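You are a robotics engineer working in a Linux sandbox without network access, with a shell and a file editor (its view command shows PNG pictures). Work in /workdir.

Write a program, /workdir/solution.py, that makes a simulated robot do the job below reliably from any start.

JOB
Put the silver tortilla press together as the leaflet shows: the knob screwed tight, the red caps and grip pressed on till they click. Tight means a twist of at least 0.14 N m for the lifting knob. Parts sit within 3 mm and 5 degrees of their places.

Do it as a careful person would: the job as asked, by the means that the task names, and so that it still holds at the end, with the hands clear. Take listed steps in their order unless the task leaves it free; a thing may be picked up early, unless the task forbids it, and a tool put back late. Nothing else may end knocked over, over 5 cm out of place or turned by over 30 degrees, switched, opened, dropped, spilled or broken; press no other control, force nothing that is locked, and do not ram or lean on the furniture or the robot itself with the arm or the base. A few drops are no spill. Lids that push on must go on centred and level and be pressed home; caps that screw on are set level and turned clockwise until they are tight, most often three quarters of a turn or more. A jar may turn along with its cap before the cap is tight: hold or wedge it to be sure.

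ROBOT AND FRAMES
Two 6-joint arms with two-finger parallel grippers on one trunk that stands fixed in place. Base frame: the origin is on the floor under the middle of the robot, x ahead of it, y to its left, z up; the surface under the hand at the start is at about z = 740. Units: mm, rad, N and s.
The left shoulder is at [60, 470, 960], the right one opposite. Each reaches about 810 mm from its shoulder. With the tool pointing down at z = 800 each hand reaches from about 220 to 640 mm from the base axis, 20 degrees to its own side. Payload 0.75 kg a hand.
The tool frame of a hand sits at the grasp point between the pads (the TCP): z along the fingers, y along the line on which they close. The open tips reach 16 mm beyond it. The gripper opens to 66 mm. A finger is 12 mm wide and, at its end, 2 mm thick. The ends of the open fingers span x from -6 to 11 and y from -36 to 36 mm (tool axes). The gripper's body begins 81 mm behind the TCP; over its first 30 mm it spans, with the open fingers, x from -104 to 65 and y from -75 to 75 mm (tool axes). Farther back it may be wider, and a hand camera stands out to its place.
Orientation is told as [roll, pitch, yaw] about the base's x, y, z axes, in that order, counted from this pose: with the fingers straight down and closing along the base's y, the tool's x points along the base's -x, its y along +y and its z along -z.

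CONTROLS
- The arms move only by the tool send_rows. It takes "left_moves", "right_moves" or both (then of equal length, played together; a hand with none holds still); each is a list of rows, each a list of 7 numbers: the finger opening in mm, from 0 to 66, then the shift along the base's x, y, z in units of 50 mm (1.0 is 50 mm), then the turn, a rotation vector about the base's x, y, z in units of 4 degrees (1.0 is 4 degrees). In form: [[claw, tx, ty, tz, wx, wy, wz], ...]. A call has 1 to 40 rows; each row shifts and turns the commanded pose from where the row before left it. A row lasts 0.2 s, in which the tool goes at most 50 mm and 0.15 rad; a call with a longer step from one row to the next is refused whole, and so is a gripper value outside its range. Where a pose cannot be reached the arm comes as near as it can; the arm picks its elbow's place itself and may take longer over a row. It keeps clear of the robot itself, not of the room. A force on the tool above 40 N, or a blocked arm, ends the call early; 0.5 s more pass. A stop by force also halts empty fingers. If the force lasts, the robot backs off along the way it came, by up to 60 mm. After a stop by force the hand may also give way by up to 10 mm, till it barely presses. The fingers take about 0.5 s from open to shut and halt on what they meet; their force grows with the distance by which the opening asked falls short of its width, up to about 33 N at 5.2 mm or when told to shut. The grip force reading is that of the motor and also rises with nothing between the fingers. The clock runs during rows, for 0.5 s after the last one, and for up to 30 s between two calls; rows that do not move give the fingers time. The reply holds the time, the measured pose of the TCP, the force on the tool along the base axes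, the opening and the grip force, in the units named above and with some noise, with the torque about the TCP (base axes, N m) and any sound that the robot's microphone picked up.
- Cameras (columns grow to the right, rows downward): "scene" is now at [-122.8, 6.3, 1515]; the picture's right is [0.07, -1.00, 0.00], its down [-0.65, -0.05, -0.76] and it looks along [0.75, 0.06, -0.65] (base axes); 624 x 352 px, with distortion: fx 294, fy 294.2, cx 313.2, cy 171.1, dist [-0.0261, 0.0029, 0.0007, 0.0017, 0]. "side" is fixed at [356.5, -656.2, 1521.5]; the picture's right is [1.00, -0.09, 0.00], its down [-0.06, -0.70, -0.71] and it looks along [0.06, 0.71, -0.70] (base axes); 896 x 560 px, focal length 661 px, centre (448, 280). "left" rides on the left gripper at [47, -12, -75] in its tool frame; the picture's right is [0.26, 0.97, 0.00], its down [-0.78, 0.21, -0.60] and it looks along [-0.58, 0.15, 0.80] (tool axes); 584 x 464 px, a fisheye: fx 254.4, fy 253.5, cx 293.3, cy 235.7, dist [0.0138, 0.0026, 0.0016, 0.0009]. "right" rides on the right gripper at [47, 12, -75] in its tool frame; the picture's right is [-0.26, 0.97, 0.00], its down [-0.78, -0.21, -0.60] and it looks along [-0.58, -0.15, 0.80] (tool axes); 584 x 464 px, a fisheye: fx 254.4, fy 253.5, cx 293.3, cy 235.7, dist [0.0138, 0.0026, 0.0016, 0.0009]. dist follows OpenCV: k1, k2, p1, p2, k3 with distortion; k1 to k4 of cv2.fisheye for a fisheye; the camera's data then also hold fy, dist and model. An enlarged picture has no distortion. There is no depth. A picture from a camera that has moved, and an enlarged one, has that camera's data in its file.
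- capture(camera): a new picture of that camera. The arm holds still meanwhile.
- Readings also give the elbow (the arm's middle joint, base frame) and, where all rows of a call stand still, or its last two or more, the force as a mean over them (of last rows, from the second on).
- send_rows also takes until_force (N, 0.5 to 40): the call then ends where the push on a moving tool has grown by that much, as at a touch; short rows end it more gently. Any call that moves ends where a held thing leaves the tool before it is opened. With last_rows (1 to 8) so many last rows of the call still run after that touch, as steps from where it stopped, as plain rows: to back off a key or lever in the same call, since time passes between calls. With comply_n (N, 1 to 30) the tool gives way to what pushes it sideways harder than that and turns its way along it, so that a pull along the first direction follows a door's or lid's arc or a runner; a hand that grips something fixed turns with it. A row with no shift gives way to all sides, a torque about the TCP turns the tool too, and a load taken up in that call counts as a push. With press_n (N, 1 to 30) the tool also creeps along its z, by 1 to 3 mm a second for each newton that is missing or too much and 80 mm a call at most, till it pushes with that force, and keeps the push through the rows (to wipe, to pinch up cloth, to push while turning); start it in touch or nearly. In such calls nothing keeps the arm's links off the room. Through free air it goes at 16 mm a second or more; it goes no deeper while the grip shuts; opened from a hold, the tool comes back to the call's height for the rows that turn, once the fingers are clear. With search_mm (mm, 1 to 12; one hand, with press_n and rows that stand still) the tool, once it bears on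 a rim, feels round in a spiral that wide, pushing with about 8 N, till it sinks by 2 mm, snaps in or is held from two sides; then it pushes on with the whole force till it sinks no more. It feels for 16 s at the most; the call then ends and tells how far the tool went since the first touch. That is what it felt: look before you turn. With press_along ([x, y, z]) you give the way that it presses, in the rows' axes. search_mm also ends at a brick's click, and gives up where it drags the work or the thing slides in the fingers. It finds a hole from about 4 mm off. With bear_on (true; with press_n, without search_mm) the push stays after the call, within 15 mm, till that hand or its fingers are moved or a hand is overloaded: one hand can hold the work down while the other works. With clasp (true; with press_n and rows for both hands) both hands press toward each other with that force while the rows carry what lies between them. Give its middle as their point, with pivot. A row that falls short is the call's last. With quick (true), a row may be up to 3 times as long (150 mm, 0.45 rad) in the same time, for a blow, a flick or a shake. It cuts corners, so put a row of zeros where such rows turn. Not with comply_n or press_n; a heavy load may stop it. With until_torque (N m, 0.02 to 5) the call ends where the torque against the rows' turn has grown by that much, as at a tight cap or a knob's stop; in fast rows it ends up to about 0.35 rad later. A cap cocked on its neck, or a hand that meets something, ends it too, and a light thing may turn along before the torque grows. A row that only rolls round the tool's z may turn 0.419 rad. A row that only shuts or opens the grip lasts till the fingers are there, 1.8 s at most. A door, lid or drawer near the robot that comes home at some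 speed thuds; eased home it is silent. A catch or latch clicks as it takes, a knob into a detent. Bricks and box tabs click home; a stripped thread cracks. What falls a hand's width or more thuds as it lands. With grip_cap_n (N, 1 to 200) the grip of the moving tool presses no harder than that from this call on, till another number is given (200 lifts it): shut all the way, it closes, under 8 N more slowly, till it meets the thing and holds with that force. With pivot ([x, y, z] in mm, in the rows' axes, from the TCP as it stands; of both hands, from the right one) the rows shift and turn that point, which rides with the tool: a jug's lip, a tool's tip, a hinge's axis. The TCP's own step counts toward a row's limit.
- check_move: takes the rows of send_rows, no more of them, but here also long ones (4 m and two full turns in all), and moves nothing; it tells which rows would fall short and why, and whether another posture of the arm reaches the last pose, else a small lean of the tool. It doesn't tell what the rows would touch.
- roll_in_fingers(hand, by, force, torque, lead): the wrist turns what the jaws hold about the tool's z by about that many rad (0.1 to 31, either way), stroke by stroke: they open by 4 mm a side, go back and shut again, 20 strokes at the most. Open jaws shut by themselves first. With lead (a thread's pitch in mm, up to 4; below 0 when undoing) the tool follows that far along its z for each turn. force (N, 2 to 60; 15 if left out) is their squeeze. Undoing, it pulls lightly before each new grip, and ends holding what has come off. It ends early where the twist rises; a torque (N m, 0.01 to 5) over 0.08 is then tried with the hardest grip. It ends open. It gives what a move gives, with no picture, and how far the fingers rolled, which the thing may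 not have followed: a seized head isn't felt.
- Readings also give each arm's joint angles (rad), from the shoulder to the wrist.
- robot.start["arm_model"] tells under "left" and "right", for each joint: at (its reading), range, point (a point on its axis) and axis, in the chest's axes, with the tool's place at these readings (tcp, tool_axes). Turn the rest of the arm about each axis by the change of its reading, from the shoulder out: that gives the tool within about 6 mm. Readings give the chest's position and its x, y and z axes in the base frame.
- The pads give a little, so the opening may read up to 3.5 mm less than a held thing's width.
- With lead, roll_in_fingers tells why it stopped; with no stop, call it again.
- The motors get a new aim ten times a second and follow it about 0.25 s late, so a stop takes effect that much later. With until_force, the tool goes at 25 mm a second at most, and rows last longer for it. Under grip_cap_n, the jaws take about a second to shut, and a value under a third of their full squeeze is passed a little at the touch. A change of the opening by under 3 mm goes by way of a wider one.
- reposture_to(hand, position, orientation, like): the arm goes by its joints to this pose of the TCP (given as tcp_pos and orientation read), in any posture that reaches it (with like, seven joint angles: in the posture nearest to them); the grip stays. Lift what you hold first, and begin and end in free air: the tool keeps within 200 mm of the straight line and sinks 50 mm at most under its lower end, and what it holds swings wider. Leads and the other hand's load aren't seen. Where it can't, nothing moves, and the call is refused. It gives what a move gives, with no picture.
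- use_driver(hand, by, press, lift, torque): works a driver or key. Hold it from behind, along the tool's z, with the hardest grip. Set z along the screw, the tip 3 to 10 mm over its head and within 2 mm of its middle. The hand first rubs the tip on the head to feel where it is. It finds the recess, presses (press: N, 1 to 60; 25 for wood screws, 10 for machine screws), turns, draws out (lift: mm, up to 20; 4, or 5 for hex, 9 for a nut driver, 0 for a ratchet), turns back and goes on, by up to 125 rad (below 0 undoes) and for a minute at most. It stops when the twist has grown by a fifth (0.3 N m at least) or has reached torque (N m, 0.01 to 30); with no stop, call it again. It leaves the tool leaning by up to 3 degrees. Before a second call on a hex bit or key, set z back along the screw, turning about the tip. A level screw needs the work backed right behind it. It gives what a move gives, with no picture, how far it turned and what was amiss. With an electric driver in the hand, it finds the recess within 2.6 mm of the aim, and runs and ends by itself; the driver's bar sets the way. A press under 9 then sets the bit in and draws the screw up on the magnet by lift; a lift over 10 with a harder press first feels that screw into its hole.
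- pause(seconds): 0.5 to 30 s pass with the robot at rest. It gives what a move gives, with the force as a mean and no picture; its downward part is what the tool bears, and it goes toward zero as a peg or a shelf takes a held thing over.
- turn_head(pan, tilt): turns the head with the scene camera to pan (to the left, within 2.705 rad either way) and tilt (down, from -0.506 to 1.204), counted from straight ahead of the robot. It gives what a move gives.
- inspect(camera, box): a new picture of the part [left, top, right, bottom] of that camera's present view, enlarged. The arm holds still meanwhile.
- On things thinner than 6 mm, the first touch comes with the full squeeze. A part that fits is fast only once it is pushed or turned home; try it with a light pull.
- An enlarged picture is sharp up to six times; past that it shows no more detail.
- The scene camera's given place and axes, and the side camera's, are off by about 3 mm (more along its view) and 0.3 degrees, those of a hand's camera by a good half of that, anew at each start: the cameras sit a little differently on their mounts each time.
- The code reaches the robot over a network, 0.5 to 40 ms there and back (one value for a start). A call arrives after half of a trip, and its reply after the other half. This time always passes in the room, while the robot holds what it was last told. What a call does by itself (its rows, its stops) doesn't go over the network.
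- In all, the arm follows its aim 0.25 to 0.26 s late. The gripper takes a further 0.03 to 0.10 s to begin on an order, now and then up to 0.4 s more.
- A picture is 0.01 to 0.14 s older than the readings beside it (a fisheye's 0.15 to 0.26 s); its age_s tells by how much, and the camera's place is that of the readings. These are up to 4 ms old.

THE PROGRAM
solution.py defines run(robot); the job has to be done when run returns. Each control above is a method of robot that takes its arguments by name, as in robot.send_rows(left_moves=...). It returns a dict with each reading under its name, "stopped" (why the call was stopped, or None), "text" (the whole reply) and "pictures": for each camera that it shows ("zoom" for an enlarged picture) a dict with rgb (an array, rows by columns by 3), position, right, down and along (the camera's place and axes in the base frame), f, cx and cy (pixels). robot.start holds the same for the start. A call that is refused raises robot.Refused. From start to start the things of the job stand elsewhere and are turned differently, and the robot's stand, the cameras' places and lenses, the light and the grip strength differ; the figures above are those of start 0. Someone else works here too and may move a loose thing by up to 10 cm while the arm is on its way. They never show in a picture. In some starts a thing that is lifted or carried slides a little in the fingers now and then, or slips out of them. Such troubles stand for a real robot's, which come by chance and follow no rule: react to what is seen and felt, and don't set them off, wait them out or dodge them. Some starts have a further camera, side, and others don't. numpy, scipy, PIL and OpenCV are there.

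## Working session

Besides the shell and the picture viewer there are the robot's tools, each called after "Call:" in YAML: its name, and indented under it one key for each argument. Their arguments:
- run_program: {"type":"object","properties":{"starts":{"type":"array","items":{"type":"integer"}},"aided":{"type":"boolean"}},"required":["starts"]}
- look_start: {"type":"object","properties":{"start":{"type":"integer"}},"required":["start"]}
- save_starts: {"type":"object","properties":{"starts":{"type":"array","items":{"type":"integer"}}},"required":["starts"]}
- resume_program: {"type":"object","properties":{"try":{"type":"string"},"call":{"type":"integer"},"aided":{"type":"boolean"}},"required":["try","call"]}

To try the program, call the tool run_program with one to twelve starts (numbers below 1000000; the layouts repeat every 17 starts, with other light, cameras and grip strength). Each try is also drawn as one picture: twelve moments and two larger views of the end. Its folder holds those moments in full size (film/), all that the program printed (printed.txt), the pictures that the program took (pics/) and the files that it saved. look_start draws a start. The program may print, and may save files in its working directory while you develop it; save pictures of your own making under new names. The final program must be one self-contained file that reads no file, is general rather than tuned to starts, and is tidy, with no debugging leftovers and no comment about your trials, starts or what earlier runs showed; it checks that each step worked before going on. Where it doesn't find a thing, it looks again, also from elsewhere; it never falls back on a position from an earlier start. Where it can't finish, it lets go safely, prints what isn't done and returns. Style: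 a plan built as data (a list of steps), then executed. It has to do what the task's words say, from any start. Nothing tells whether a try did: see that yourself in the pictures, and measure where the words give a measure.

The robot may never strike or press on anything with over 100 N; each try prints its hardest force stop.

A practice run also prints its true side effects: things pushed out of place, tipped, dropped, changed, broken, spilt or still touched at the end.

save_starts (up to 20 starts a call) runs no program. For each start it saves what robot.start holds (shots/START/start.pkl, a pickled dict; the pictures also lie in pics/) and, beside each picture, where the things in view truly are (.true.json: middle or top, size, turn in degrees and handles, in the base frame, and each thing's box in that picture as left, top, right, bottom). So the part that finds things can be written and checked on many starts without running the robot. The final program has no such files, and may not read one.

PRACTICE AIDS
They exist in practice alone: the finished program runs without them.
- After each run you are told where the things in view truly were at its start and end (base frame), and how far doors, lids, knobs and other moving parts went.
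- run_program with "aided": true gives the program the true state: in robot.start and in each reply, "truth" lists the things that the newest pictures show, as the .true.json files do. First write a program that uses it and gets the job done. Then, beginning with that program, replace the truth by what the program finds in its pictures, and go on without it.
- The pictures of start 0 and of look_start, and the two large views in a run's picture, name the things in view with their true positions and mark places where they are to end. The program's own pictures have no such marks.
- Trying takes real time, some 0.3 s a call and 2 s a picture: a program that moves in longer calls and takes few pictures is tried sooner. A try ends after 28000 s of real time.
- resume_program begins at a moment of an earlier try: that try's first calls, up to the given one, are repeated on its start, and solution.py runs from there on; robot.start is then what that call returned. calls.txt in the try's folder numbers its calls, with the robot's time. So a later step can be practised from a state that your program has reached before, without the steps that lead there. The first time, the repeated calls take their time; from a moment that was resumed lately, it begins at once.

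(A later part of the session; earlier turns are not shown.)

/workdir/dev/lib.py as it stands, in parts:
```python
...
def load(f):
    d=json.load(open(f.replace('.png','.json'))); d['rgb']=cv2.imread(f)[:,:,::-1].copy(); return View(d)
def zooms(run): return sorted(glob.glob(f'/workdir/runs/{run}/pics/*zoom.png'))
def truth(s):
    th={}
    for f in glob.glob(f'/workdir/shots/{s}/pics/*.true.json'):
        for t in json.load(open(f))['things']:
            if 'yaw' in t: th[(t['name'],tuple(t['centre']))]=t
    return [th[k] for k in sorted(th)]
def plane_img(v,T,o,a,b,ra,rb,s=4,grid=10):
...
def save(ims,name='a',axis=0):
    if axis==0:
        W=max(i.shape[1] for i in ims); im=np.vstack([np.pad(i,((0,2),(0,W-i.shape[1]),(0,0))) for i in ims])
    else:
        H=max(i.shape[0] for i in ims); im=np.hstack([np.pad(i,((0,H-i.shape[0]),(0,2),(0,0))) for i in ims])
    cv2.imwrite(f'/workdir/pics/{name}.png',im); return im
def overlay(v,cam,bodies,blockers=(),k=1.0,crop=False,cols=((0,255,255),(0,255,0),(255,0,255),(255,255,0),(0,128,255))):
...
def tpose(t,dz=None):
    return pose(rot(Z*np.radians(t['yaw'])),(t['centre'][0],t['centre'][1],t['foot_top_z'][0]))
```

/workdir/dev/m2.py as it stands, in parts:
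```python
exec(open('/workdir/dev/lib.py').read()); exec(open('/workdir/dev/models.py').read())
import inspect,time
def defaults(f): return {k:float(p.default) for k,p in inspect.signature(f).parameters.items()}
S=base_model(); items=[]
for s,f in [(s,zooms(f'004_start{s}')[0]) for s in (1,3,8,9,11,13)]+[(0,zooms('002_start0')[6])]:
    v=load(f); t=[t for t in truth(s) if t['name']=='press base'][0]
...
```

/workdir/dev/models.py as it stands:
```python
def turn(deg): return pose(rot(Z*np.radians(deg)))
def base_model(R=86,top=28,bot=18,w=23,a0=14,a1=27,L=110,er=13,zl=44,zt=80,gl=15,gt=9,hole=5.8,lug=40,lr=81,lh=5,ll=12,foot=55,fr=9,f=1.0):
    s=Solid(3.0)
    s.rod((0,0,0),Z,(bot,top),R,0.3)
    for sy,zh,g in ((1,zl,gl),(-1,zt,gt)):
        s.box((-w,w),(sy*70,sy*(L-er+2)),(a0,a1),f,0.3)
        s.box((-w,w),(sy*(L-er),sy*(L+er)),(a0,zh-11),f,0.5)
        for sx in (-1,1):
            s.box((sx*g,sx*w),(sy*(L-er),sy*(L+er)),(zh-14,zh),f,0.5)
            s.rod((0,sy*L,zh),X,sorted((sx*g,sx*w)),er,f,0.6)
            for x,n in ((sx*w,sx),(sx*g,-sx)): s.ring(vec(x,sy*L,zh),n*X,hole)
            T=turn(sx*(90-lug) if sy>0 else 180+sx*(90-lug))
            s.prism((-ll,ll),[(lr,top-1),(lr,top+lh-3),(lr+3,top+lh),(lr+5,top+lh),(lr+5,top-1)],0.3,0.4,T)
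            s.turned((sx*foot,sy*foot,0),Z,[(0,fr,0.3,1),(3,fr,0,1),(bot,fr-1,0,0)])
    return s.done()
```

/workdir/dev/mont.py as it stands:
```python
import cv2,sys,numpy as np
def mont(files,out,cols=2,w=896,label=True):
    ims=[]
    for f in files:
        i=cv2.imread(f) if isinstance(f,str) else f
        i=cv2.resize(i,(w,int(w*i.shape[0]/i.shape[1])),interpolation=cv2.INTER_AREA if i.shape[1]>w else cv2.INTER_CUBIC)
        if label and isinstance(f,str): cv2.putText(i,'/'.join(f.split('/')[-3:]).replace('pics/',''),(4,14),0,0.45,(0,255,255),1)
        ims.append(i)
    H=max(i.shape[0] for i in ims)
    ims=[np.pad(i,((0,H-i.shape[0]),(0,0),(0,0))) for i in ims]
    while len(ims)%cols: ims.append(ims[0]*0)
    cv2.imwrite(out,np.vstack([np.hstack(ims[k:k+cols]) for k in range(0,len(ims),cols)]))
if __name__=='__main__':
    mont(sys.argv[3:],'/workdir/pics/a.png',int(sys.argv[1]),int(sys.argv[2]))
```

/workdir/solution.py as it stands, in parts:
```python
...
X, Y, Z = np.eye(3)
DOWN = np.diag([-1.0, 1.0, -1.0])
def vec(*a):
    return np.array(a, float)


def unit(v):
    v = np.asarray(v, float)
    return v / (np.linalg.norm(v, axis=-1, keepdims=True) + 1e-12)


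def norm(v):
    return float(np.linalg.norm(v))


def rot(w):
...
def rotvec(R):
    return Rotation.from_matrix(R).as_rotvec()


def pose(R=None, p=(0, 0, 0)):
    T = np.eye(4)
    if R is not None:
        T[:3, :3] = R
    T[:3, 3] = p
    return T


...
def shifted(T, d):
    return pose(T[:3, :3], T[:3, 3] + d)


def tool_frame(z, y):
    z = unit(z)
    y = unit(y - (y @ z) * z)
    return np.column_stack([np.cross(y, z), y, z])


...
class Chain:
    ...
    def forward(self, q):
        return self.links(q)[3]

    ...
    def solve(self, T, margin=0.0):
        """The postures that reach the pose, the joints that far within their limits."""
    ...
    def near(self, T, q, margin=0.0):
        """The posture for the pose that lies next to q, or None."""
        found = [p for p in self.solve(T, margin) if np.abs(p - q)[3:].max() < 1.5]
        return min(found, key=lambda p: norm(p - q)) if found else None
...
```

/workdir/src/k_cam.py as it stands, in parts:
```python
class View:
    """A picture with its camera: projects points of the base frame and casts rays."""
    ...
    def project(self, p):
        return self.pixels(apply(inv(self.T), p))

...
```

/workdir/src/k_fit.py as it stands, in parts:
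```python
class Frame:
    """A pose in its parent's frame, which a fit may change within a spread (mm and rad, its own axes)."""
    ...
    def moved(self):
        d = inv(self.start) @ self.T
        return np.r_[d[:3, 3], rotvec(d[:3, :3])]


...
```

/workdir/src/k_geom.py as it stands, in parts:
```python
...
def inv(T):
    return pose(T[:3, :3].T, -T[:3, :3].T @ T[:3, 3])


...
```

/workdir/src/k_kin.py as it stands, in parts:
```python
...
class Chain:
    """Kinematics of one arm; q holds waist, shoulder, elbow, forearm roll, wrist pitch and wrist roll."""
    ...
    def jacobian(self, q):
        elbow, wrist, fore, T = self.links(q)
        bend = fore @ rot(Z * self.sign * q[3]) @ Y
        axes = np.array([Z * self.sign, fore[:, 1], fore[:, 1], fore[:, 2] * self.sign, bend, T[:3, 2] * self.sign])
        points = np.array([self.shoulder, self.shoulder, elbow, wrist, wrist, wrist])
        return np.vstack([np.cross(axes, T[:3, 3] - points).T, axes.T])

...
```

Call:
run_program:
  starts: [1]
  aided: true

```text
start 1: the program ran to its end; ended at 87 s after 103 calls; force stops 0; side effects: none; picture: runs/006_start1/film.png
truly, at the start (base frame, mm): press base middle [572.0, 160.0, 798.0], turned -90.0 degrees; lower press plate middle [640.0, 357.0, 766.0], turned -176.0 degrees; upper press plate middle [588.0, -55.0, 772.0], turned -90.0 degrees; press lever middle [497.0, 426.0, 770.0], turned -180.0 degrees; pivot pin middle [447.0, -190.0, 792.0], turned -90.0 degrees; pivot pin middle [507.0, -190.0, 792.0], turned -90.0 degrees; pin cap middle [385.0, -120.0, 749.0], turned 111.0 degrees; pin cap middle [541.0, -270.0, 749.0], turned -171.0 degrees; lever grip middle [370.0, 168.0, 779.0], turned 34.0 degrees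; lifting knob middle [385.0, 42.0, 753.0], turned 104.0 degrees; red salsa jar middle [452.0, -335.0, 776.0], turned -100.0 degrees; blue parts board middle [572.0, 160.0, 768.0], turned -90.0 degrees; green salsa jar middle [472.0, -425.0, 776.0], turned -98.0 degrees
truly, at the end (base frame, mm): press base middle [572.0, 160.0, 798.0], turned -90.0 degrees; lower press plate middle [640.0, 357.0, 766.0], turned -176.0 degrees; upper press plate middle [588.0, -55.0, 772.0], turned -90.0 degrees; press lever middle [497.0, 426.0, 770.0], turned -180.0 degrees; pivot pin middle [447.0, -190.0, 792.0], turned -90.0 degrees; pivot pin middle [507.0, -190.0, 792.0], turned -90.0 degrees; pin cap middle [385.0, -120.0, 749.0], turned 111.0 degrees; pin cap middle [541.0, -270.0, 749.0], turned -171.0 degrees; lever grip middle [370.0, 168.0, 779.0], turned 34.0 degrees; lifting knob middle [385.0, 42.0, 753.0], turned 104.0 degrees; blue parts board middle [572.0, 160.0, 768.0], turned -90.0 degrees; red salsa jar middle [452.0, -335.0, 776.0], turned -100.0 degrees; green salsa jar middle [472.0, -425.0, 776.0], turned -98.0 degrees; press leaflet middle [877.0, 156.0, 873.0], turned -90.0 degrees
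left_elbow: [215.1, 378.3, 1207.0]
left hand out of reach, approached as far as the arm can: row 5 (row 5: the arm can't take that pose
left_elbow: [235.9, 424.0, 1206.0]
left_elbow: [225.8, 389.9, 1204.1]
left_elbow: [250.0, 409.0, 1191.9]
left_elbow: [168.0, 342.0, 1215.9]
```

```bash
cd /workdir; ls runs/006_start1 runs/006_start1/pics | tr '\n' ' '; MODS='k_geom k_cam k_kin' python3 - <<'EOF'
exec(open('/workdir/dev/lib.py').read())
np.set_printoptions(precision=2, suppress=True, linewidth=200)
log=pickle.load(open(glob.glob('runs/006_start1/**/log.pkl',recursive=True)[0],'rb')); ch=Chain('left')
q0=log[0][4]
for j in range(6):
    L=[l for l in log if l[1][0]==j]
    print('joint',j); print(' cmd',np.array([l[1][1] for l in L])); print(' e  ',np.array([1000*(l[4]-l[3])[j] for l in L]).round(0))
    tau=np.array([(ch.jacobian(l[3]).T@np.r_[np.array(l[5])/1000,l[6]])[j] for l in L]); print(' tau',tau, np.polyfit([(l[4]-l[3])[j] for l in L],tau,1))
EOF
```

```text
runs/006_start1: calls.txt film film.png log.pkl pics printed.txt solution.py  runs/006_start1/pics: 000_left.json 000_left.png 000_right.json 000_right.png 000_scene.json 000_scene.png 000_side.json 000_side.png 094_left.json 094_left.png 095_zoom.json 095_zoom.png 096_zoom.json 096_zoom.png 099_left.json 099_left.png 100_zoom.json 100_zoom.png 101_zoom.json 101_zoom.png 103_left.json 103_left.png 104_zoom.json 104_zoom.png 105_zoom.json 105_zoom.png 107_left.json 107_left.png 108_zoom.json 108_zoom.png 109_zoom.json 109_zoom.png 112_left.json 112_left.png 113_zoom.json 113_zoom.png 114_zoom.json 114_zoom.png 116_left.json 116_left.png 117_zoom.json 117_zoom.png 118_zoom.json 118_zoom.png joint 0
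 cmd [ 20.  40.  30.  20.  10.   0. -10. -20. -40. -30. -20. -10.   0.]
 e   [12. 12.  5.  7.  6.  5.  3.  6.  7. 11. 14. 12. 12.]
 tau [ 0.4  -0.    0.44 -0.01  0.24  0.07 -0.3   0.29  0.69 -0.18 -0.21  0.03 -0.15] [-20.81   0.28]
joint 1
 cmd [ 25.   50.   37.5  25.   12.5   0.  -12.5 -25.  -50.  -37.5 -25.  -12.5   0. ]
 e   [ 10.  11.  -1. -14. -26. -27. -32. -29. -30. -15.  -3.  10.  17.]
 tau [ 0.15  0.25  0.87  0.11  0.82  0.36  1.83  1.05  0.12  0.73 -0.98 -0.79 -1.06] [-31.11  -0.04]
joint 2
 cmd [ 25.   50.   37.5  25.   12.5   0.  -12.5 -25.  -50.  -37.5 -25.  -12.5   0. ]
 e   [ -5.  -6. -19. -17. -23. -16. -17. -15.  -7.  -1.  -1.  -1.   2.]
 tau [-0.61 -0.73  2.09  2.11  1.75  2.02  2.06  1.37  2.02 -1.41 -1.37 -0.69 -1.82] [-173.08   -1.15]
joint 3
 cmd [  60.  120.   90.   60.   30.    0.  -30.  -60. -120.  -90.  -60.  -30.    0.]
 e   [-26. -22. -24. -31. -28. -29. -29. -31. -35. -23. -24. -24. -23.]
 tau [ 0.02  0.05  0.17  0.18  0.02 -0.06 -0.01  0.02  0.08 -0.17 -0.03 -0.05 -0.01] [-8.22 -0.21]
joint 4
 cmd [  60.  120.   90.   60.   30.    0.  -30.  -60. -120.  -90.  -60.  -30.    0.]
 e   [ -0.  -1. -12. -14.  -9. -16.  -8. -13. -14.  -1.   1.  -9.  -2.]
 tau [-0.25 -0.39  0.32  0.19 -0.52  0.16 -0.11 -0.01 -0.2  -0.46 -0.25  0.05 -0.63] [-33.12  -0.41]
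joint 5
 cmd [  60.  120.   90.   60.   30.    0.  -30.  -60. -120.  -90.  -60.  -30.    0.]
 e   [28. 27. 21. 28. 24. 31. 25. 30. 29. 31. 35. 29. 29.]
 tau [ 0.01 -0.02  0.05 -0.01  0.01  0.01  0.01  0.03  0.05  0.02 -0.   -0.01 -0.02] [-1.97  0.06]
```

```bash
cd /workdir; python3 - <<'EOF'
import re
s=open('dev/models.py').read()
s=s.replace("R=86,top=28,bot=18,w=23,a0=14,a1=27,L=110,er=13,zl=44,zt=80,gl=15,gt=9,hole=5.8,lug=40,lr=81,lh=5,ll=12,foot=55,fr=9,f=1.0","R=86,top=26,bot=16.5,w=24.2,a0=12,a1=24,L=110,er=13,zl=44,zt=80,gl=16.3,gt=8.3,hole=5.8,lug=40,lr=80.6,lh=4.7,ll=12,foot=56,fr=9,f=1.1")
s+='''
import inspect
def defaults(f): return {k:float(p.default) for k,p in inspect.signature(f).parameters.items()}
'''
open('dev/models.py','w').write(s)
EOF
cat > dev/m3.py <<'EOF'
exec(open('/workdir/dev/lib.py').read()); exec(open('/workdir/dev/models.py').read())
np.set_printoptions(precision=2, suppress=True, linewidth=200)
S=base_model(); ims=[]
t=[t for t in truth(1) if t['name']=='press base'][0]
log=[l for l in pickle.load(open('/workdir/runs/006_start1/log.pkl','rb')) if l[1][0]=='view']
for l,f in zip(log,sorted(glob.glob('/workdir/runs/006_start1/pics/*left.png'))[1:]):
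    n=int(f.split('/')[-1][:3]); v=load(f); z=load(f.replace(f'{n:03d}_left',f'{n+1:03d}_zoom'))
    b=Frame(tpose(t),solid=S); tool=Frame(l[7],(8,0.06)); c=Frame(inv(l[7])@v.T,parent=tool)
    im0=overlay(v,c,[b])
    fit([(v,c)],[b],reach=12,finest=1); s1=b.score; m1=tool.moved(); fit([(z,c),(v,c)],[b],reach=2,finest=0.2)
    m=tool.moved(); print(l[3],'tool-frame err',m[:3],np.degrees(m[3:]),'fish only',m1[:3],np.degrees(m1[3:]),round(s1,2),round(b.score,2), 'cam',c.T[:3,3])
    ims.append(np.vstack([im0,overlay(z,c,[b])]))
save([ims[i] for i in (0,2,4)],axis=1)
EOF
python3 dev/m3.py
```

```text
[ 0.54  0.43  1.54  0.04  0.88 -0.1 ] tool-frame err [-1.65  0.88  0.51] [ 0.53 -0.27  2.51] fish only [-1.68  1.04  0.34] [ 0.55 -0.24  2.46] 0.62 0.56 cam [ 46.88 -12.69 -75.05]
[ 0.41  0.34  2.07  1.55  0.15 -1.69] tool-frame err [-1.83  2.47  0.38] [-0.08  0.16  2.25] fish only [-1.97  2.54  0.14] [-0.1   0.21  2.33] 0.62 0.56 cam [ 47.05 -12.68 -74.98]
[ 0.26  0.44  1.79  0.85  0.94 -1.84] tool-frame err [-2.42  2.81 -0.54] [-0.4  -0.21  2.8 ] fish only [-2.55  2.96 -0.34] [-0.39 -0.3   2.69] 0.66 0.61 cam [ 47.42 -11.87 -74.75]
[ 0.45  0.45  1.59  0.42  1.01 -1.33] tool-frame err [-2.51  2.15 -0.02] [-0.11 -0.48  2.72] fish only [-2.64  2.31  0.11] [-0.07 -0.54  2.65] 0.65 0.58 cam [ 46.84 -12.14 -74.87]
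[ 0.31  0.52  1.53  0.81  1.05 -0.18] tool-frame err [-1.86  0.9   0.02] [ 0.54 -0.29  2.77] fish only [-1.96  0.78 -0.21] [ 0.44 -0.22  2.69] 0.59 0.56 cam [ 46.91 -12.56 -74.89]
[ 0.87  0.38  1.65 -0.52  0.98  1.43] tool-frame err [0.19 1.66 0.66] [0.7  0.91 2.39] fish only [-0.06  2.02  0.65] [0.8  0.97 2.25] 0.51 0.46 cam [ 47.22 -12.98 -75.04]
```

View /workdir/pics/a.png

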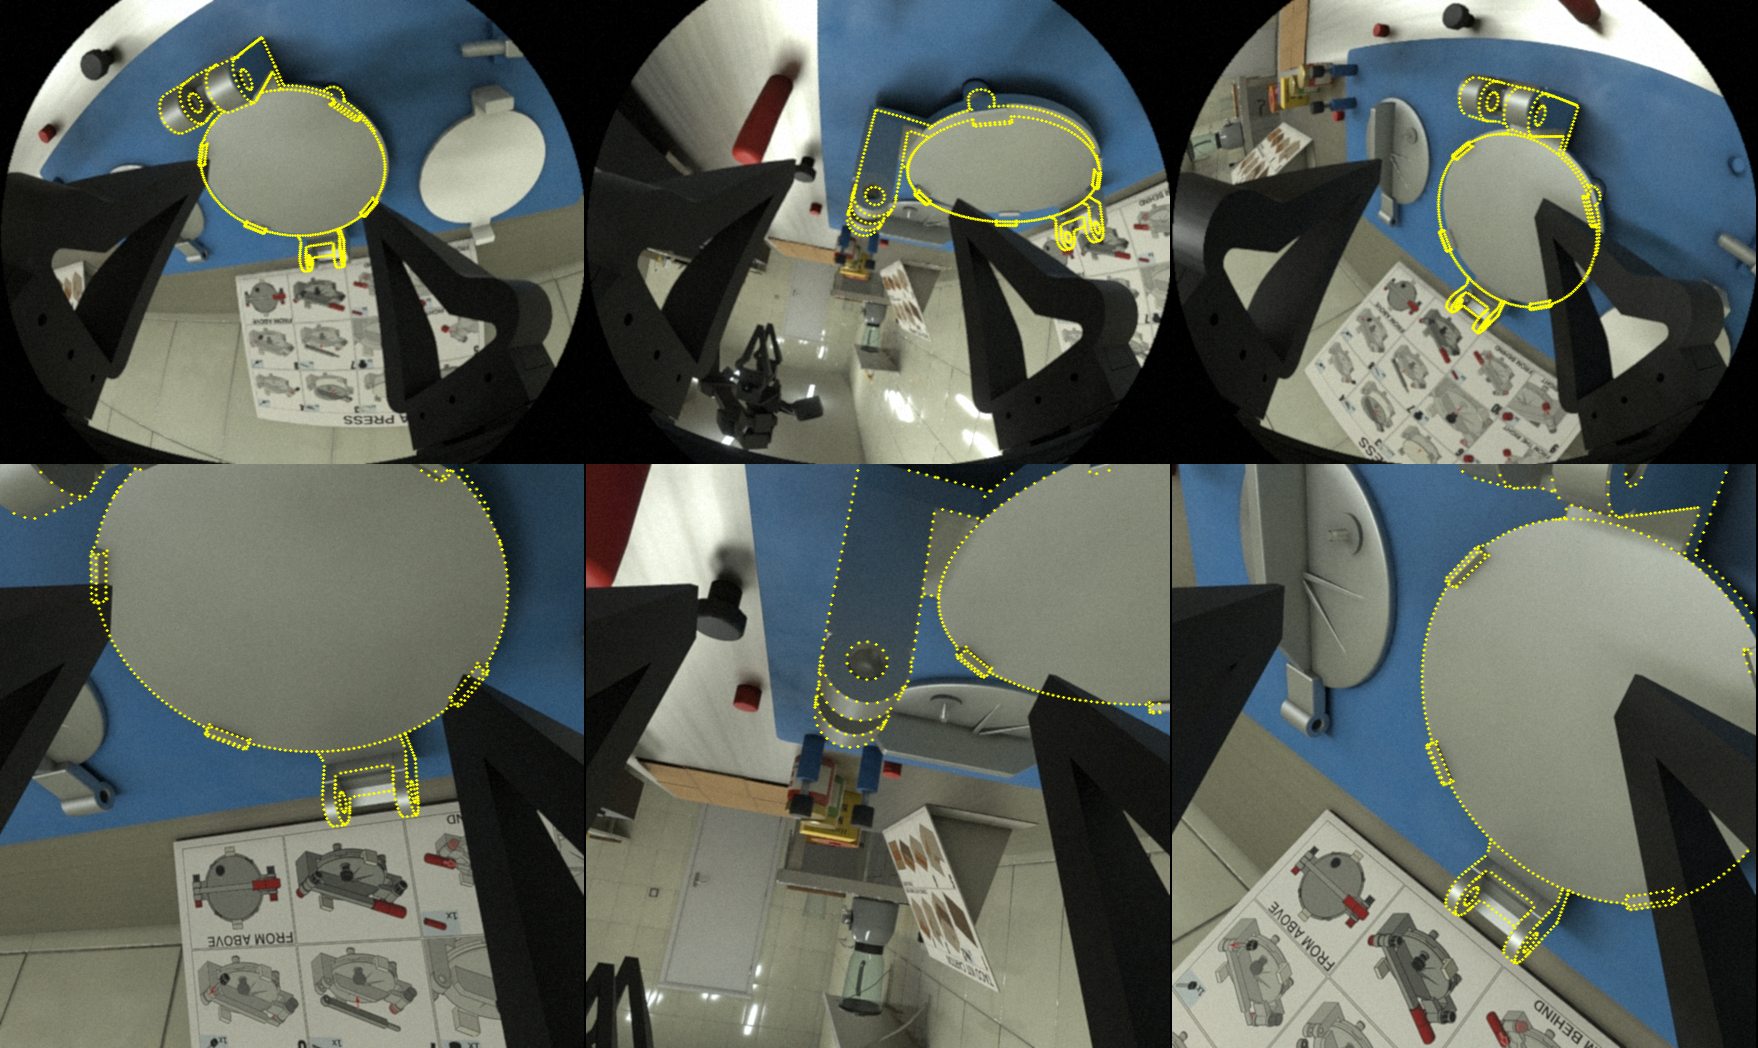

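```bash
cd /workdir; python3 dev/mont.py 2 800 runs/006_start1/pics/{096,101,105,118}_zoom.png
```

```text
(no output)
```

View /workdir/pics/a.png

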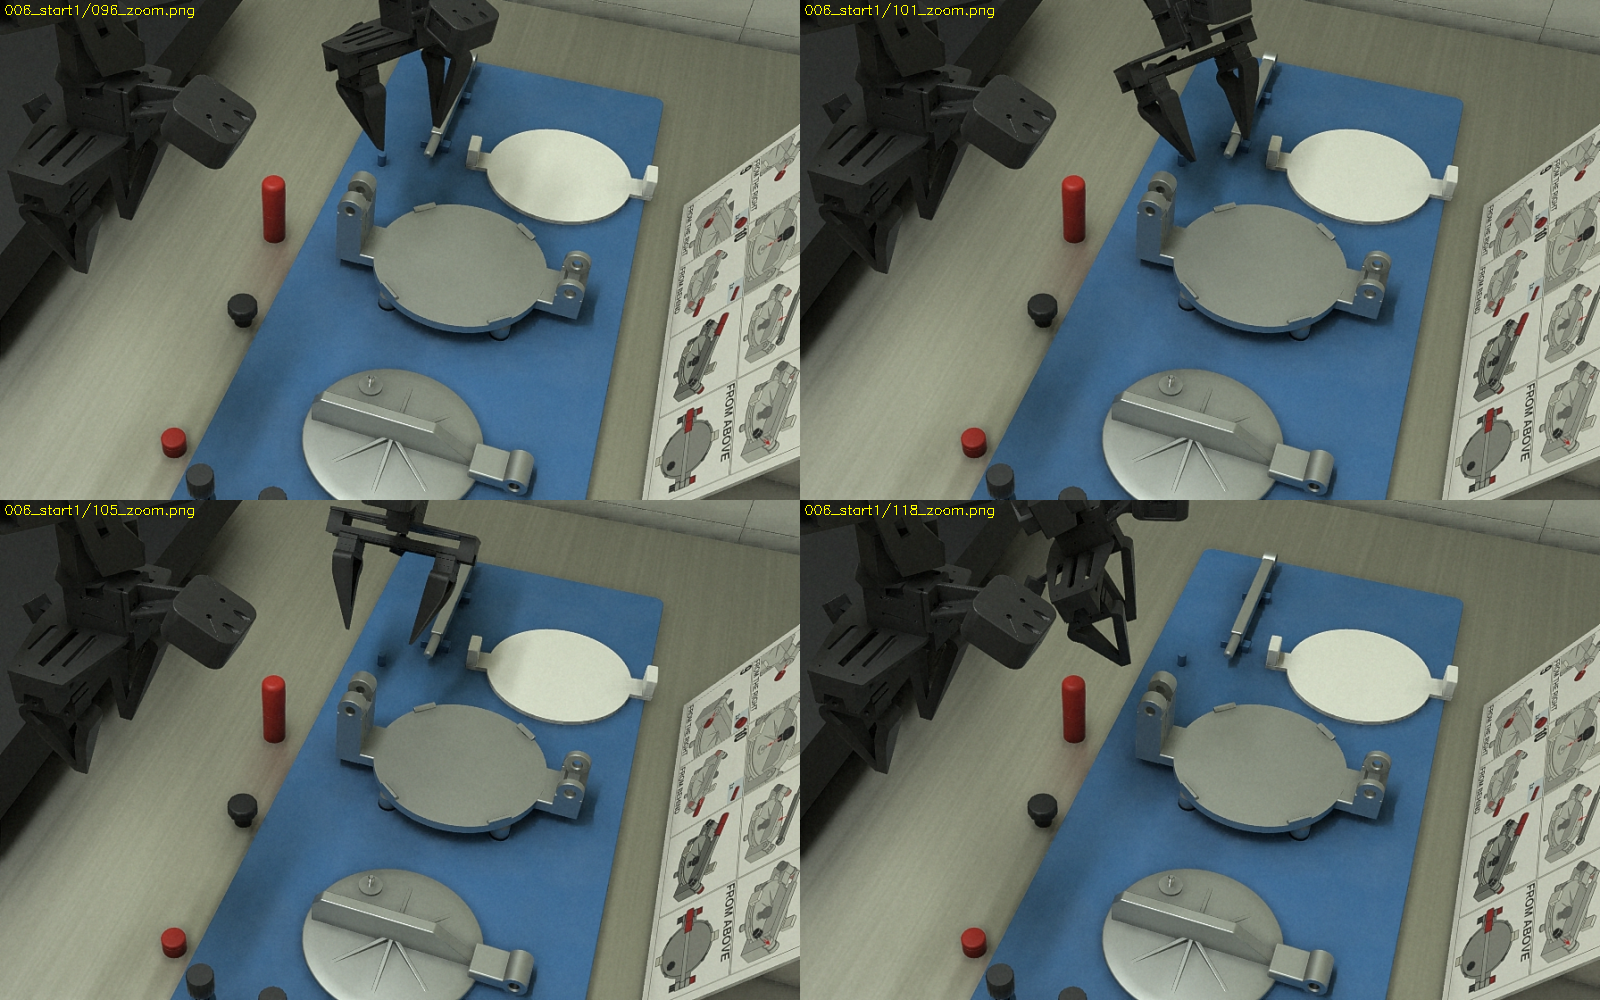

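```bash
cd /workdir
cat > src/k_arm.py <<'EOF'
class Arm:
    """One arm: keeps the commanded pose, and leads each joint by its friction so that the tool lands where asked."""

    def __init__(self, robot, side, reply):
        self.robot, self.side, self.chain = robot, side, Chain(side)
        self.band = vec(4, 18, 9, 4, 6, 3) * 1e-3
        self.claw = 66.0
        self.heading = np.zeros(6)
        self.read(reply)
        self.aim = self.q.copy()

    def read(self, reply):
        s = self.side
        self.reply = reply
        self.T = pose(Rotation.from_euler('xyz', reply[s + '_orientation']).as_matrix() @ DOWN, reply[s + '_tcp_pos'])
        self.q = np.delete(reply[s + '_joint angles'], 2)
        self.force = np.array(reply[s + '_contact_force'])
        self.torque = np.array(reply[s + '_wrist_torque'])
        self.width = reply[s + '_gripper_width']

    def rows(self, aims):
        rows, T = [], self.chain.forward(self.aim)
        for q in aims:
            N = self.chain.forward(q)
            d, w = N[:3, 3] - T[:3, 3], rotvec(N[:3, :3] @ T[:3, :3].T)
            n = int(max(1, np.ceil(norm(d) / 49), np.ceil(norm(w) / 0.147)))
            rows += [[float(self.claw), *(d / n / 50).tolist(), *(np.degrees(w) / n / 4).tolist()]] * n
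            T = N
        return rows

    def send(self, rows, **options):
        reply = self.robot.send_rows(**{self.side + '_moves': rows}, **options)
        self.read(reply)
        log('send', self.side, len(rows), options, reply)
        return reply

    def follow(self, path, still=0, **options):
        """Plays a path of postures, one a row; tells whether it ran to its end."""
        before, turned_at, heading, aims = self.q.copy(), self.q.copy(), self.heading.copy(), []
        q, last = self.q, self.aim
        for p in path:
            moves = np.abs(p - q) > 0.9e-3
            turned_at = np.where(moves & (np.sign(p - q) != heading), q, turned_at)
            heading = np.where(moves, np.sign(p - q), heading)
            last = np.where(moves, p + self.band * heading, last)
            q = np.where(moves, p, q)
            aims.append(last)
        rows = self.rows(aims + aims[-1:] * still)
        for i in range(0, len(rows), 40):
            reply = self.send(rows[i:i + 40], **options)
            if reply['stopped'] or 'out of reach' in reply['text']:
                self.aim, self.heading = self.q.copy(), np.zeros(6)
                return False
        moved = (self.q - turned_at) * heading > 2.2e-3
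        log('follow', self.side, before, path[-1], self.q, self.aim, last, self.heading, heading, moved, self.band.copy())
        self.aim = np.where(moved, self.q + self.band * heading, np.clip(last, self.q - self.band, self.q + self.band))
        self.heading = np.where(moved | (heading == self.heading), heading, 0)
        return True

    def line(self, T, step=30.0, turn=0.12, start=None):
        """Postures along the straight way to a pose, or None where the arm cannot follow it."""
        q = self.q if start is None else start
        A = self.chain.forward(q)
        d, w = T[:3, 3] - A[:3, 3], rotvec(T[:3, :3] @ A[:3, :3].T)
        n, path = int(max(1, np.ceil(norm(d) / step), np.ceil(norm(w) / turn))), []
        for k in range(1, n + 1):
            q = self.chain.near(pose(rot(w * k / n) @ A[:3, :3], A[:3, 3] + d * k / n), q)
            if q is None:
                return None
            path.append(q)
        return path

    def sweep(self, postures, step=42.0, turn=0.135):
        """Postures along the way by the joints through the given ones, eased at both ends."""
        knots = [self.q] + list(postures)
        fine = np.vstack([self.q] + [np.linspace(a, b, 13)[1:] for a, b in zip(knots, knots[1:])])
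        poses = [self.chain.forward(q) for q in fine]
        cost = [max(norm(b[:3, 3] - a[:3, 3]) / step, norm(rotvec(b[:3, :3] @ a[:3, :3].T)) / turn,
                    np.abs(p - q).max() / 0.25, 1e-6) for a, b, p, q in zip(poses, poses[1:], fine, fine[1:])]
        s = np.r_[0, np.cumsum(cost)]
        speed = np.r_[0.45, np.ones(max(0, int(np.ceil(s[-1] - 0.9)))), 0.45]
        at = np.cumsum(speed) / speed.sum() * s[-1]
        return list(np.column_stack([np.interp(at, s, fine[:, j]) for j in range(6)]))

    def settle(self, q, within=1.0, tries=3):
        """Corrects the posture till the tool is read within so many mm of its place."""
        for _ in range(tries):
            e = self.chain.jacobian(q) @ (q - self.q)
            if norm(e[:3]) < within and norm(e[3:]) < 0.012 * within:
                break
            self.follow([q])

    def grip(self, claw, wait=1, **options):
        self.claw = claw
        return self.send([[float(claw), 0, 0, 0, 0, 0, 0]] * wait, **options)
EOF
cat > dev/h.py <<'EOF'
import pickle
LOG=[]
np.set_printoptions(precision=2, suppress=True, linewidth=200)
def log(*a):
    LOG.append(tuple({k:v for k,v in x.items() if k not in('pictures','truth','arm_model')} if isinstance(x,dict) else x for x in a))
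def dump(): pickle.dump(LOG,open('log.pkl','wb'))
def err(T, C):
    return np.r_[T[:3,3]-C[:3,3], np.degrees(rotvec(T[:3,:3]@C[:3,:3].T))]
def goto(a,T,within=1.5):
    qs=a.chain.solve(T)
    if not qs: print('unreachable',T[:3,3]); return False
    q=min(qs,key=lambda q:norm(q-a.q)); ok=a.follow(a.sweep([q])); a.settle(q,within); return ok
def zoom_at(robot,cam,view,p,half):
    u,v=view.project(np.array(p,float)); return robot.inspect(camera=cam,box=[int(max(0,u-half)),int(max(0,v-half)),int(min(view.width,u+half)),int(min(view.height,v+half))])
def tilted(head,tilt,roll=0): return rot(Z*head)@rot(Y*-tilt)@DOWN@rot(Z*roll)
EOF
cat > dev/e4.py <<'EOF'
def run(robot):
    s = robot.start; L,R=Arm(robot,'left',s),Arm(robot,'right',s); side=View(s['pictures']['side'])
    th={t['name']:np.array(t['centre']) for t in s['truth']}
    goto(L,pose(tilted(0,0.3),(400,400,950)))
    p=vec(380,-200,950); d=unit(p-side.T[:3,3]); zz=unit(-Z+(Z@d)*d)
    for Rm in (tool_frame(X-(X@d)*d,d),tool_frame(-zz,np.cross(d,zz)),tool_frame(X-(X@d)*d,np.cross(d,X))):
        T=pose(Rm,p+Rm[:,2]*60)
        if goto(R,T):
            r=zoom_at(robot,'side',side,p-Rm[:,2]*10,150); log('gripper',R.T)
    for w in (66,40,22,10,0):
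        R.grip(w,2); robot.capture(camera='right'); log('open',R.T,R.width)
    R.grip(66)
    for a,name,half,views in ((R,'upper press plate',110,[(0.7,0.7,0,(-60,-50,90)),(0.2,0.5,0,(-110,-70,80)),(1.3,0.9,0,(30,-130,70))]),
                   (R,'pivot pin',60,[(0.6,0.8,0,(-20,-10,50))]),(R,'lifting knob',50,[(0.9,0.8,0,(0,0,40)),(0.9,0.2,0,(0,0,40))]),(R,'lever grip',90,[(1.0,1.0,0,(-30,-50,60))]),
                   (L,'lower press plate',120,[(0,0.6,0,(-60,0,110)),(-1.0,0.7,0,(-60,110,90))]),(L,'press lever',130,[(0,0.5,0,(0,0,100)),(0,0.9,0,(-30,0,70))])):
        for head,tilt,roll,off in views:
            if goto(a,pose(tilted(head,tilt,roll),th[name]+off)):
                v=View(robot.capture(camera=a.side)['pictures'][a.side]); zoom_at(robot,a.side,v,th[name],half); log('view',name,a.side,a.T)
        goto(a,shifted(a.T,Z*60),9)
        if name=='lever grip': goto(R,pose(tilted(0.5,0.2),(350,-250,950)),9)
    dump()
EOF
cat src/k_{geom,cam,kin,arm}.py dev/h.py dev/e4.py > solution.py
```

```text
(no output)
```

Call:
run_program:
  starts: [1]
  aided: true

```text
start 1: the program ran to its end; ended at 81 s after 89 calls; force stops 3, the hardest at 61 N; side effects: none; picture: runs/007_start1/film.png
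truly, at the start (base frame, mm): press base middle [572.0, 160.0, 798.0], turned -90.0 degrees; lower press plate middle [640.0, 357.0, 766.0], turned -176.0 degrees; upper press plate middle [588.0, -55.0, 772.0], turned -90.0 degrees; press lever middle [497.0, 426.0, 770.0], turned -180.0 degrees; pivot pin middle [447.0, -190.0, 792.0], turned -90.0 degrees; pivot pin middle [507.0, -190.0, 792.0], turned -90.0 degrees; pin cap middle [385.0, -120.0, 749.0], turned 111.0 degrees; pin cap middle [541.0, -270.0, 749.0], turned -171.0 degrees; lever grip middle [370.0, 168.0, 779.0], turned 34.0 degrees; lifting knob middle [385.0, 42.0, 753.0], turned 104.0 degrees; red salsa jar middle [452.0, -335.0, 776.0], turned -100.0 degrees; blue parts board middle [572.0, 160.0, 768.0], turned -90.0 degrees; green salsa jar middle [472.0, -425.0, 776.0], turned -98.0 degrees
truly, at the end (base frame, mm): press base middle [627.0, 258.0, 798.0], turned -87.0 degrees; lower press plate middle [685.0, 458.0, 766.0], turned -173.0 degrees; upper press plate middle [652.0, 44.0, 772.0], turned -87.0 degrees; press lever middle [538.0, 519.0, 770.0], turned -177.0 degrees; pivot pin middle [519.0, -97.0, 792.0], turned 166.0 degrees; pivot pin middle [579.0, -95.0, 792.0], turned -87.0 degrees; pin cap middle [385.0, -120.0, 749.0], turned 111.0 degrees; pin cap middle [541.0, -270.0, 749.0], turned -171.0 degrees; lever grip middle [370.0, 168.0, 779.0], turned 34.0 degrees; lifting knob middle [407.0, 19.0, 753.0], turned 80.0 degrees; red salsa jar middle [452.0, -335.0, 776.0], turned -100.0 degrees; green salsa jar middle [472.0, -425.0, 776.0], turned -98.0 degrees; blue parts board middle [627.0, 258.0, 768.0], turned -87.0 degrees; masa flour box middle [492.0, -530.0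, 777.0], turned -7.0 degrees; brown carton left top flap middle [382.0, -615.0, 748.0], turned to 0.0 degrees (shut 90.0, open 0.0); brown carton left wall middle [297.0, -615.0, 748.0], turned to 2.0 degrees (shut 90.0, open 0.0)
truly, parts that move: brown carton left top flap turns from 90 (shut) to 0 (open) degrees: 0 at the start, 0 to 0 on the way, 0 at the end; brown carton left wall turns from 90 (shut) to 0 (open) degrees: 2 at the start, 2 to 2 on the way, 2 at the end
unreachable [ 352.29 -163.66  988.88]
```

```bash
cd /workdir; MODS='k_geom k_cam k_kin' python3 - <<'EOF'
exec(open('/workdir/dev/lib.py').read())
np.set_printoptions(precision=1, suppress=True, linewidth=200)
log=pickle.load(open('runs/007_start1/log.pkl','rb'))
for l in log:
    if l[0]=='send' and (l[4]['stopped'] or 'reach' in l[4]['text']): print(l[1],l[4]['clock'],l[4]['stopped'],l[4][l[1]+'_tcp_pos'],[x for x in l[4]['text'].split('\n') if ': [' not in x and 'gripper_' not in x][1:])
    if l[0]=='follow': print(l[1][0],'err',(1000*(l[4]-l[3])).round().astype(int),'want',(1000*(l[3]-l[2])).round().astype(int),l[9]*1)
    if l[0] in('view','gripper'): print(l[:2] if l[0]=='view' else l[0])
    if l[0]=='view' and l[1]=='pivot pin': break
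Z_=zooms('007_start1'); G=[l[1] for l in log if l[0]=='gripper']
ims=[plane_img(load(Z_[0]),G[0],(0,0,0),Z,X,(-220,30),(-115,75),3.5),plane_img(load(Z_[1]),G[1],(0,0,0),Z,Y,(-220,30),(-85,85),3.5)]
save([np.clip(i.astype(int)*1.8,0,255).astype(np.uint8) for i in ims])
EOF
```

```text
l err [-14 -12   1  23  11 -29] want [-662 -441  861  -95 -720 -610] [1 1 1 1 1 1]
l err [ 2  5  5  2 -7 -3] want [ 14  12  -1 -23 -11  29] [1 1 1 1 1 1]
l err [-3  0 -9 -1 11 -1] want [-2 -5 -5 -2  7  3] [1 1 1 1 1 0]
l err [ 6 -4  5 -1 -8  8] want [  3   0   9   1 -11   1] [1 1 1 0 1 1]
r err [-11 -15   8  -9 -40 -14] want [  -27  -149   979 -2187  -683   747] [1 1 1 1 1 1]
r err [ 5 -2 -2 12 -1 -9] want [11 15 -8  9 40 14] [1 1 1 1 1 1]
r err [-2  1  5 -4  4  0] want [ -5   2   2 -12   1   9] [1 1 1 1 1 1]
r err [ -2  -1   0 -14  -5  17] want [ 2 -1 -5  4 -4  0] [0 0 1 0 1 1]
gripper
r err [ -9 -13  -9 -11 -36  -5] want [    2     1     0    14     5 -1588] [0 0 1 1 0 1]
r err [ -8  -4  10  -4 -13  -5] want [ 9 13  9 11 36  5] [0 1 1 1 1 0]
r err [ 1 -1 -2  9  2 -2] want [  8   4 -10   4  13   5] [1 1 1 1 1 1]
gripper
right 25.2 stopped in row 13 (right hand): the force on the tool passed its limit at 61 N (the readings are from after the stop); the commanded pose is now the measured one [471.6, -207.5, 848.8] ['stops so far: 1, the hardest at 61 N', 'stopped in row 13 (right hand): the force on the tool passed its limit at 61 N (the readings are from after the stop); the commanded pose is now the measured one']
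right 26.4 stopped in row 4 (right hand): the force on the tool passed its limit at 44 N (the readings are from after the stop); the commanded pose is now the measured one [478.3, -211.5, 842.8] ['stops so far: 2, the hardest at 61 N', 'stopped in row 4 (right hand): the force on the tool passed its limit at 44 N (the readings are from after the stop); the commanded pose is now the measured one']
right 27.5 stopped in row 4 (right hand): the force on the tool passed its limit at 42 N (the readings are from after the stop); the commanded pose is now the measured one [481.6, -211.1, 831.6] ['stops so far: 3, the hardest at 61 N', 'stopped in row 4 (right hand): the force on the tool passed its limit at 42 N (the readings are from after the stop); the commanded pose is now the measured one']
r err [ -25   23   20 -145   50   74] want [  -9  110 -225  648 -261   70] [1 1 1 1 1 1]
r err [  60   -5  -60 -107   30  146] want [ 161  -60   -2 -426  293  977] [1 1 1 1 1 1]
r err [-4 -5 18  8 -7 -3] want [ -60    5   60  107  -30 -146] [1 0 1 1 1 1]
r err [  4  -5 -13  -7  11   6] want [  4   5 -18  -8   7   3] [1 0 1 1 1 1]
r err [ 1 -1 11 -5 -9 11] want [ -4   5  13   7 -11  -6] [1 1 1 0 1 0]
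('view', 'upper press plate')
right 35.3 None [616.9, -113.1, 896.5] ["right hand out of reach, approached as far as the arm can: row 6 (row 6: the arm can't take that pose from this posture; short by 7.0 mm and 0.052 rad)", 'stops so far: 3, the hardest at 61 N']
right 36.0 None [617.5, -113.0, 896.7] ["right hand out of reach, approached as far as the arm can: row 1 (row 1: the arm can't take that pose from this posture; short by 15.0 mm and 0.122 rad)", 'stops so far: 3, the hardest at 61 N']
right 36.7 None [617.6, -113.0, 896.7] ["right hand out of reach, approached as far as the arm can: row 1 (row 1: the arm can't take that pose from this posture; short by 16.0 mm and 0.122 rad)", 'stops so far: 3, the hardest at 61 N']
right 37.4 None [617.7, -113.0, 896.6] ["right hand out of reach, approached as far as the arm can: row 1 (row 1: the arm can't take that pose from this posture; short by 16.0 mm and 0.122 rad)", 'stops so far: 3, the hardest at 61 N']
r err [  -1   33  -17  103    1 -106] want [   1  -96  -50  562  140 -560] [0 1 1 1 1 1]
r err [ -1   1   4 -14  -7  16] want [   1  -33   17 -103   -1  106] [0 1 1 1 1 1]
r err [ -9 -32  16 -21   5  23] want [ -24 -187  674 -181 -279  109] [1 1 1 1 1 1]
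r err [ 2 -3 -3  0 -1 -4] want [  9  32 -16  21  -5 -23] [1 1 1 1 1 1]
r err [ -5   1   2 -46  -2  53] want [-2  3  3  0  1  4] [1 1 1 0 0 1]
r err [  2   1  -3  41  10 -52] want [  5  -1  -2  46   2 -53] [1 0 1 1 1 1]
('view', 'pivot pin')
```

View /workdir/pics/a.png

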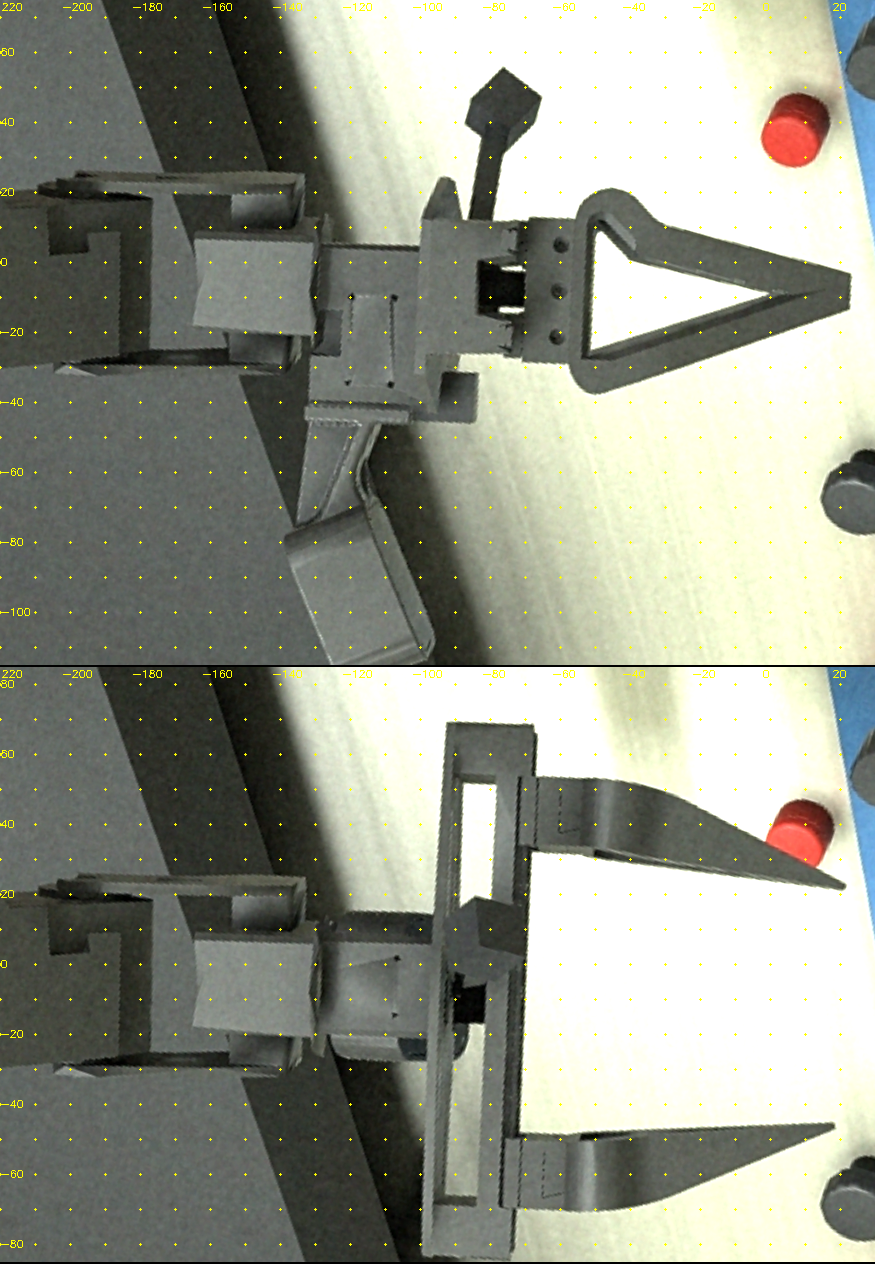

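```bash
cd /workdir
cat > dev/e5.py <<'EOF'
def run(robot):
    s = robot.start; rng=np.random.default_rng(0); data=[]
    for side,Ts in (('left',[pose(tilted(-0.6,0.0),(380,250,900)),pose(tilted(-0.5,0.5),(560,250,930))]),('right',[pose(tilted(0.8,0.3),(380,-200,930))])):
        a=Arm(robot,side,s)
        for T in Ts:
            q0=min(a.chain.solve(T),key=lambda q:norm(q-a.q)); path=a.sweep([q0]); a.send(a.rows(path)); a.aim=q0; seq=[(q0,a.q,a.force,a.torque)]
            for k in range(2):
                a.read(robot.pause(seconds=0.5)); seq.append((q0,a.q,a.force,a.torque))
            x=np.zeros(6)
            for k in range(32):
                x=0.75*x+rng.normal(size=6)*vec(6,20,10,8,8,6)*1e-3
                a.send(a.rows([q0+x]*2)); a.aim=q0+x; seq.append((a.aim,a.q,a.force,a.torque))
                if k%8==7: a.read(robot.pause(seconds=1.0)); seq.append((a.aim,a.q,a.force,a.torque))
            data.append((side,seq))
    pickle.dump(data,open('id.pkl','wb'))
EOF
cat src/k_{geom,cam,kin,arm}.py dev/h.py dev/e5.py > solution.py
```

```text
(no output)
```

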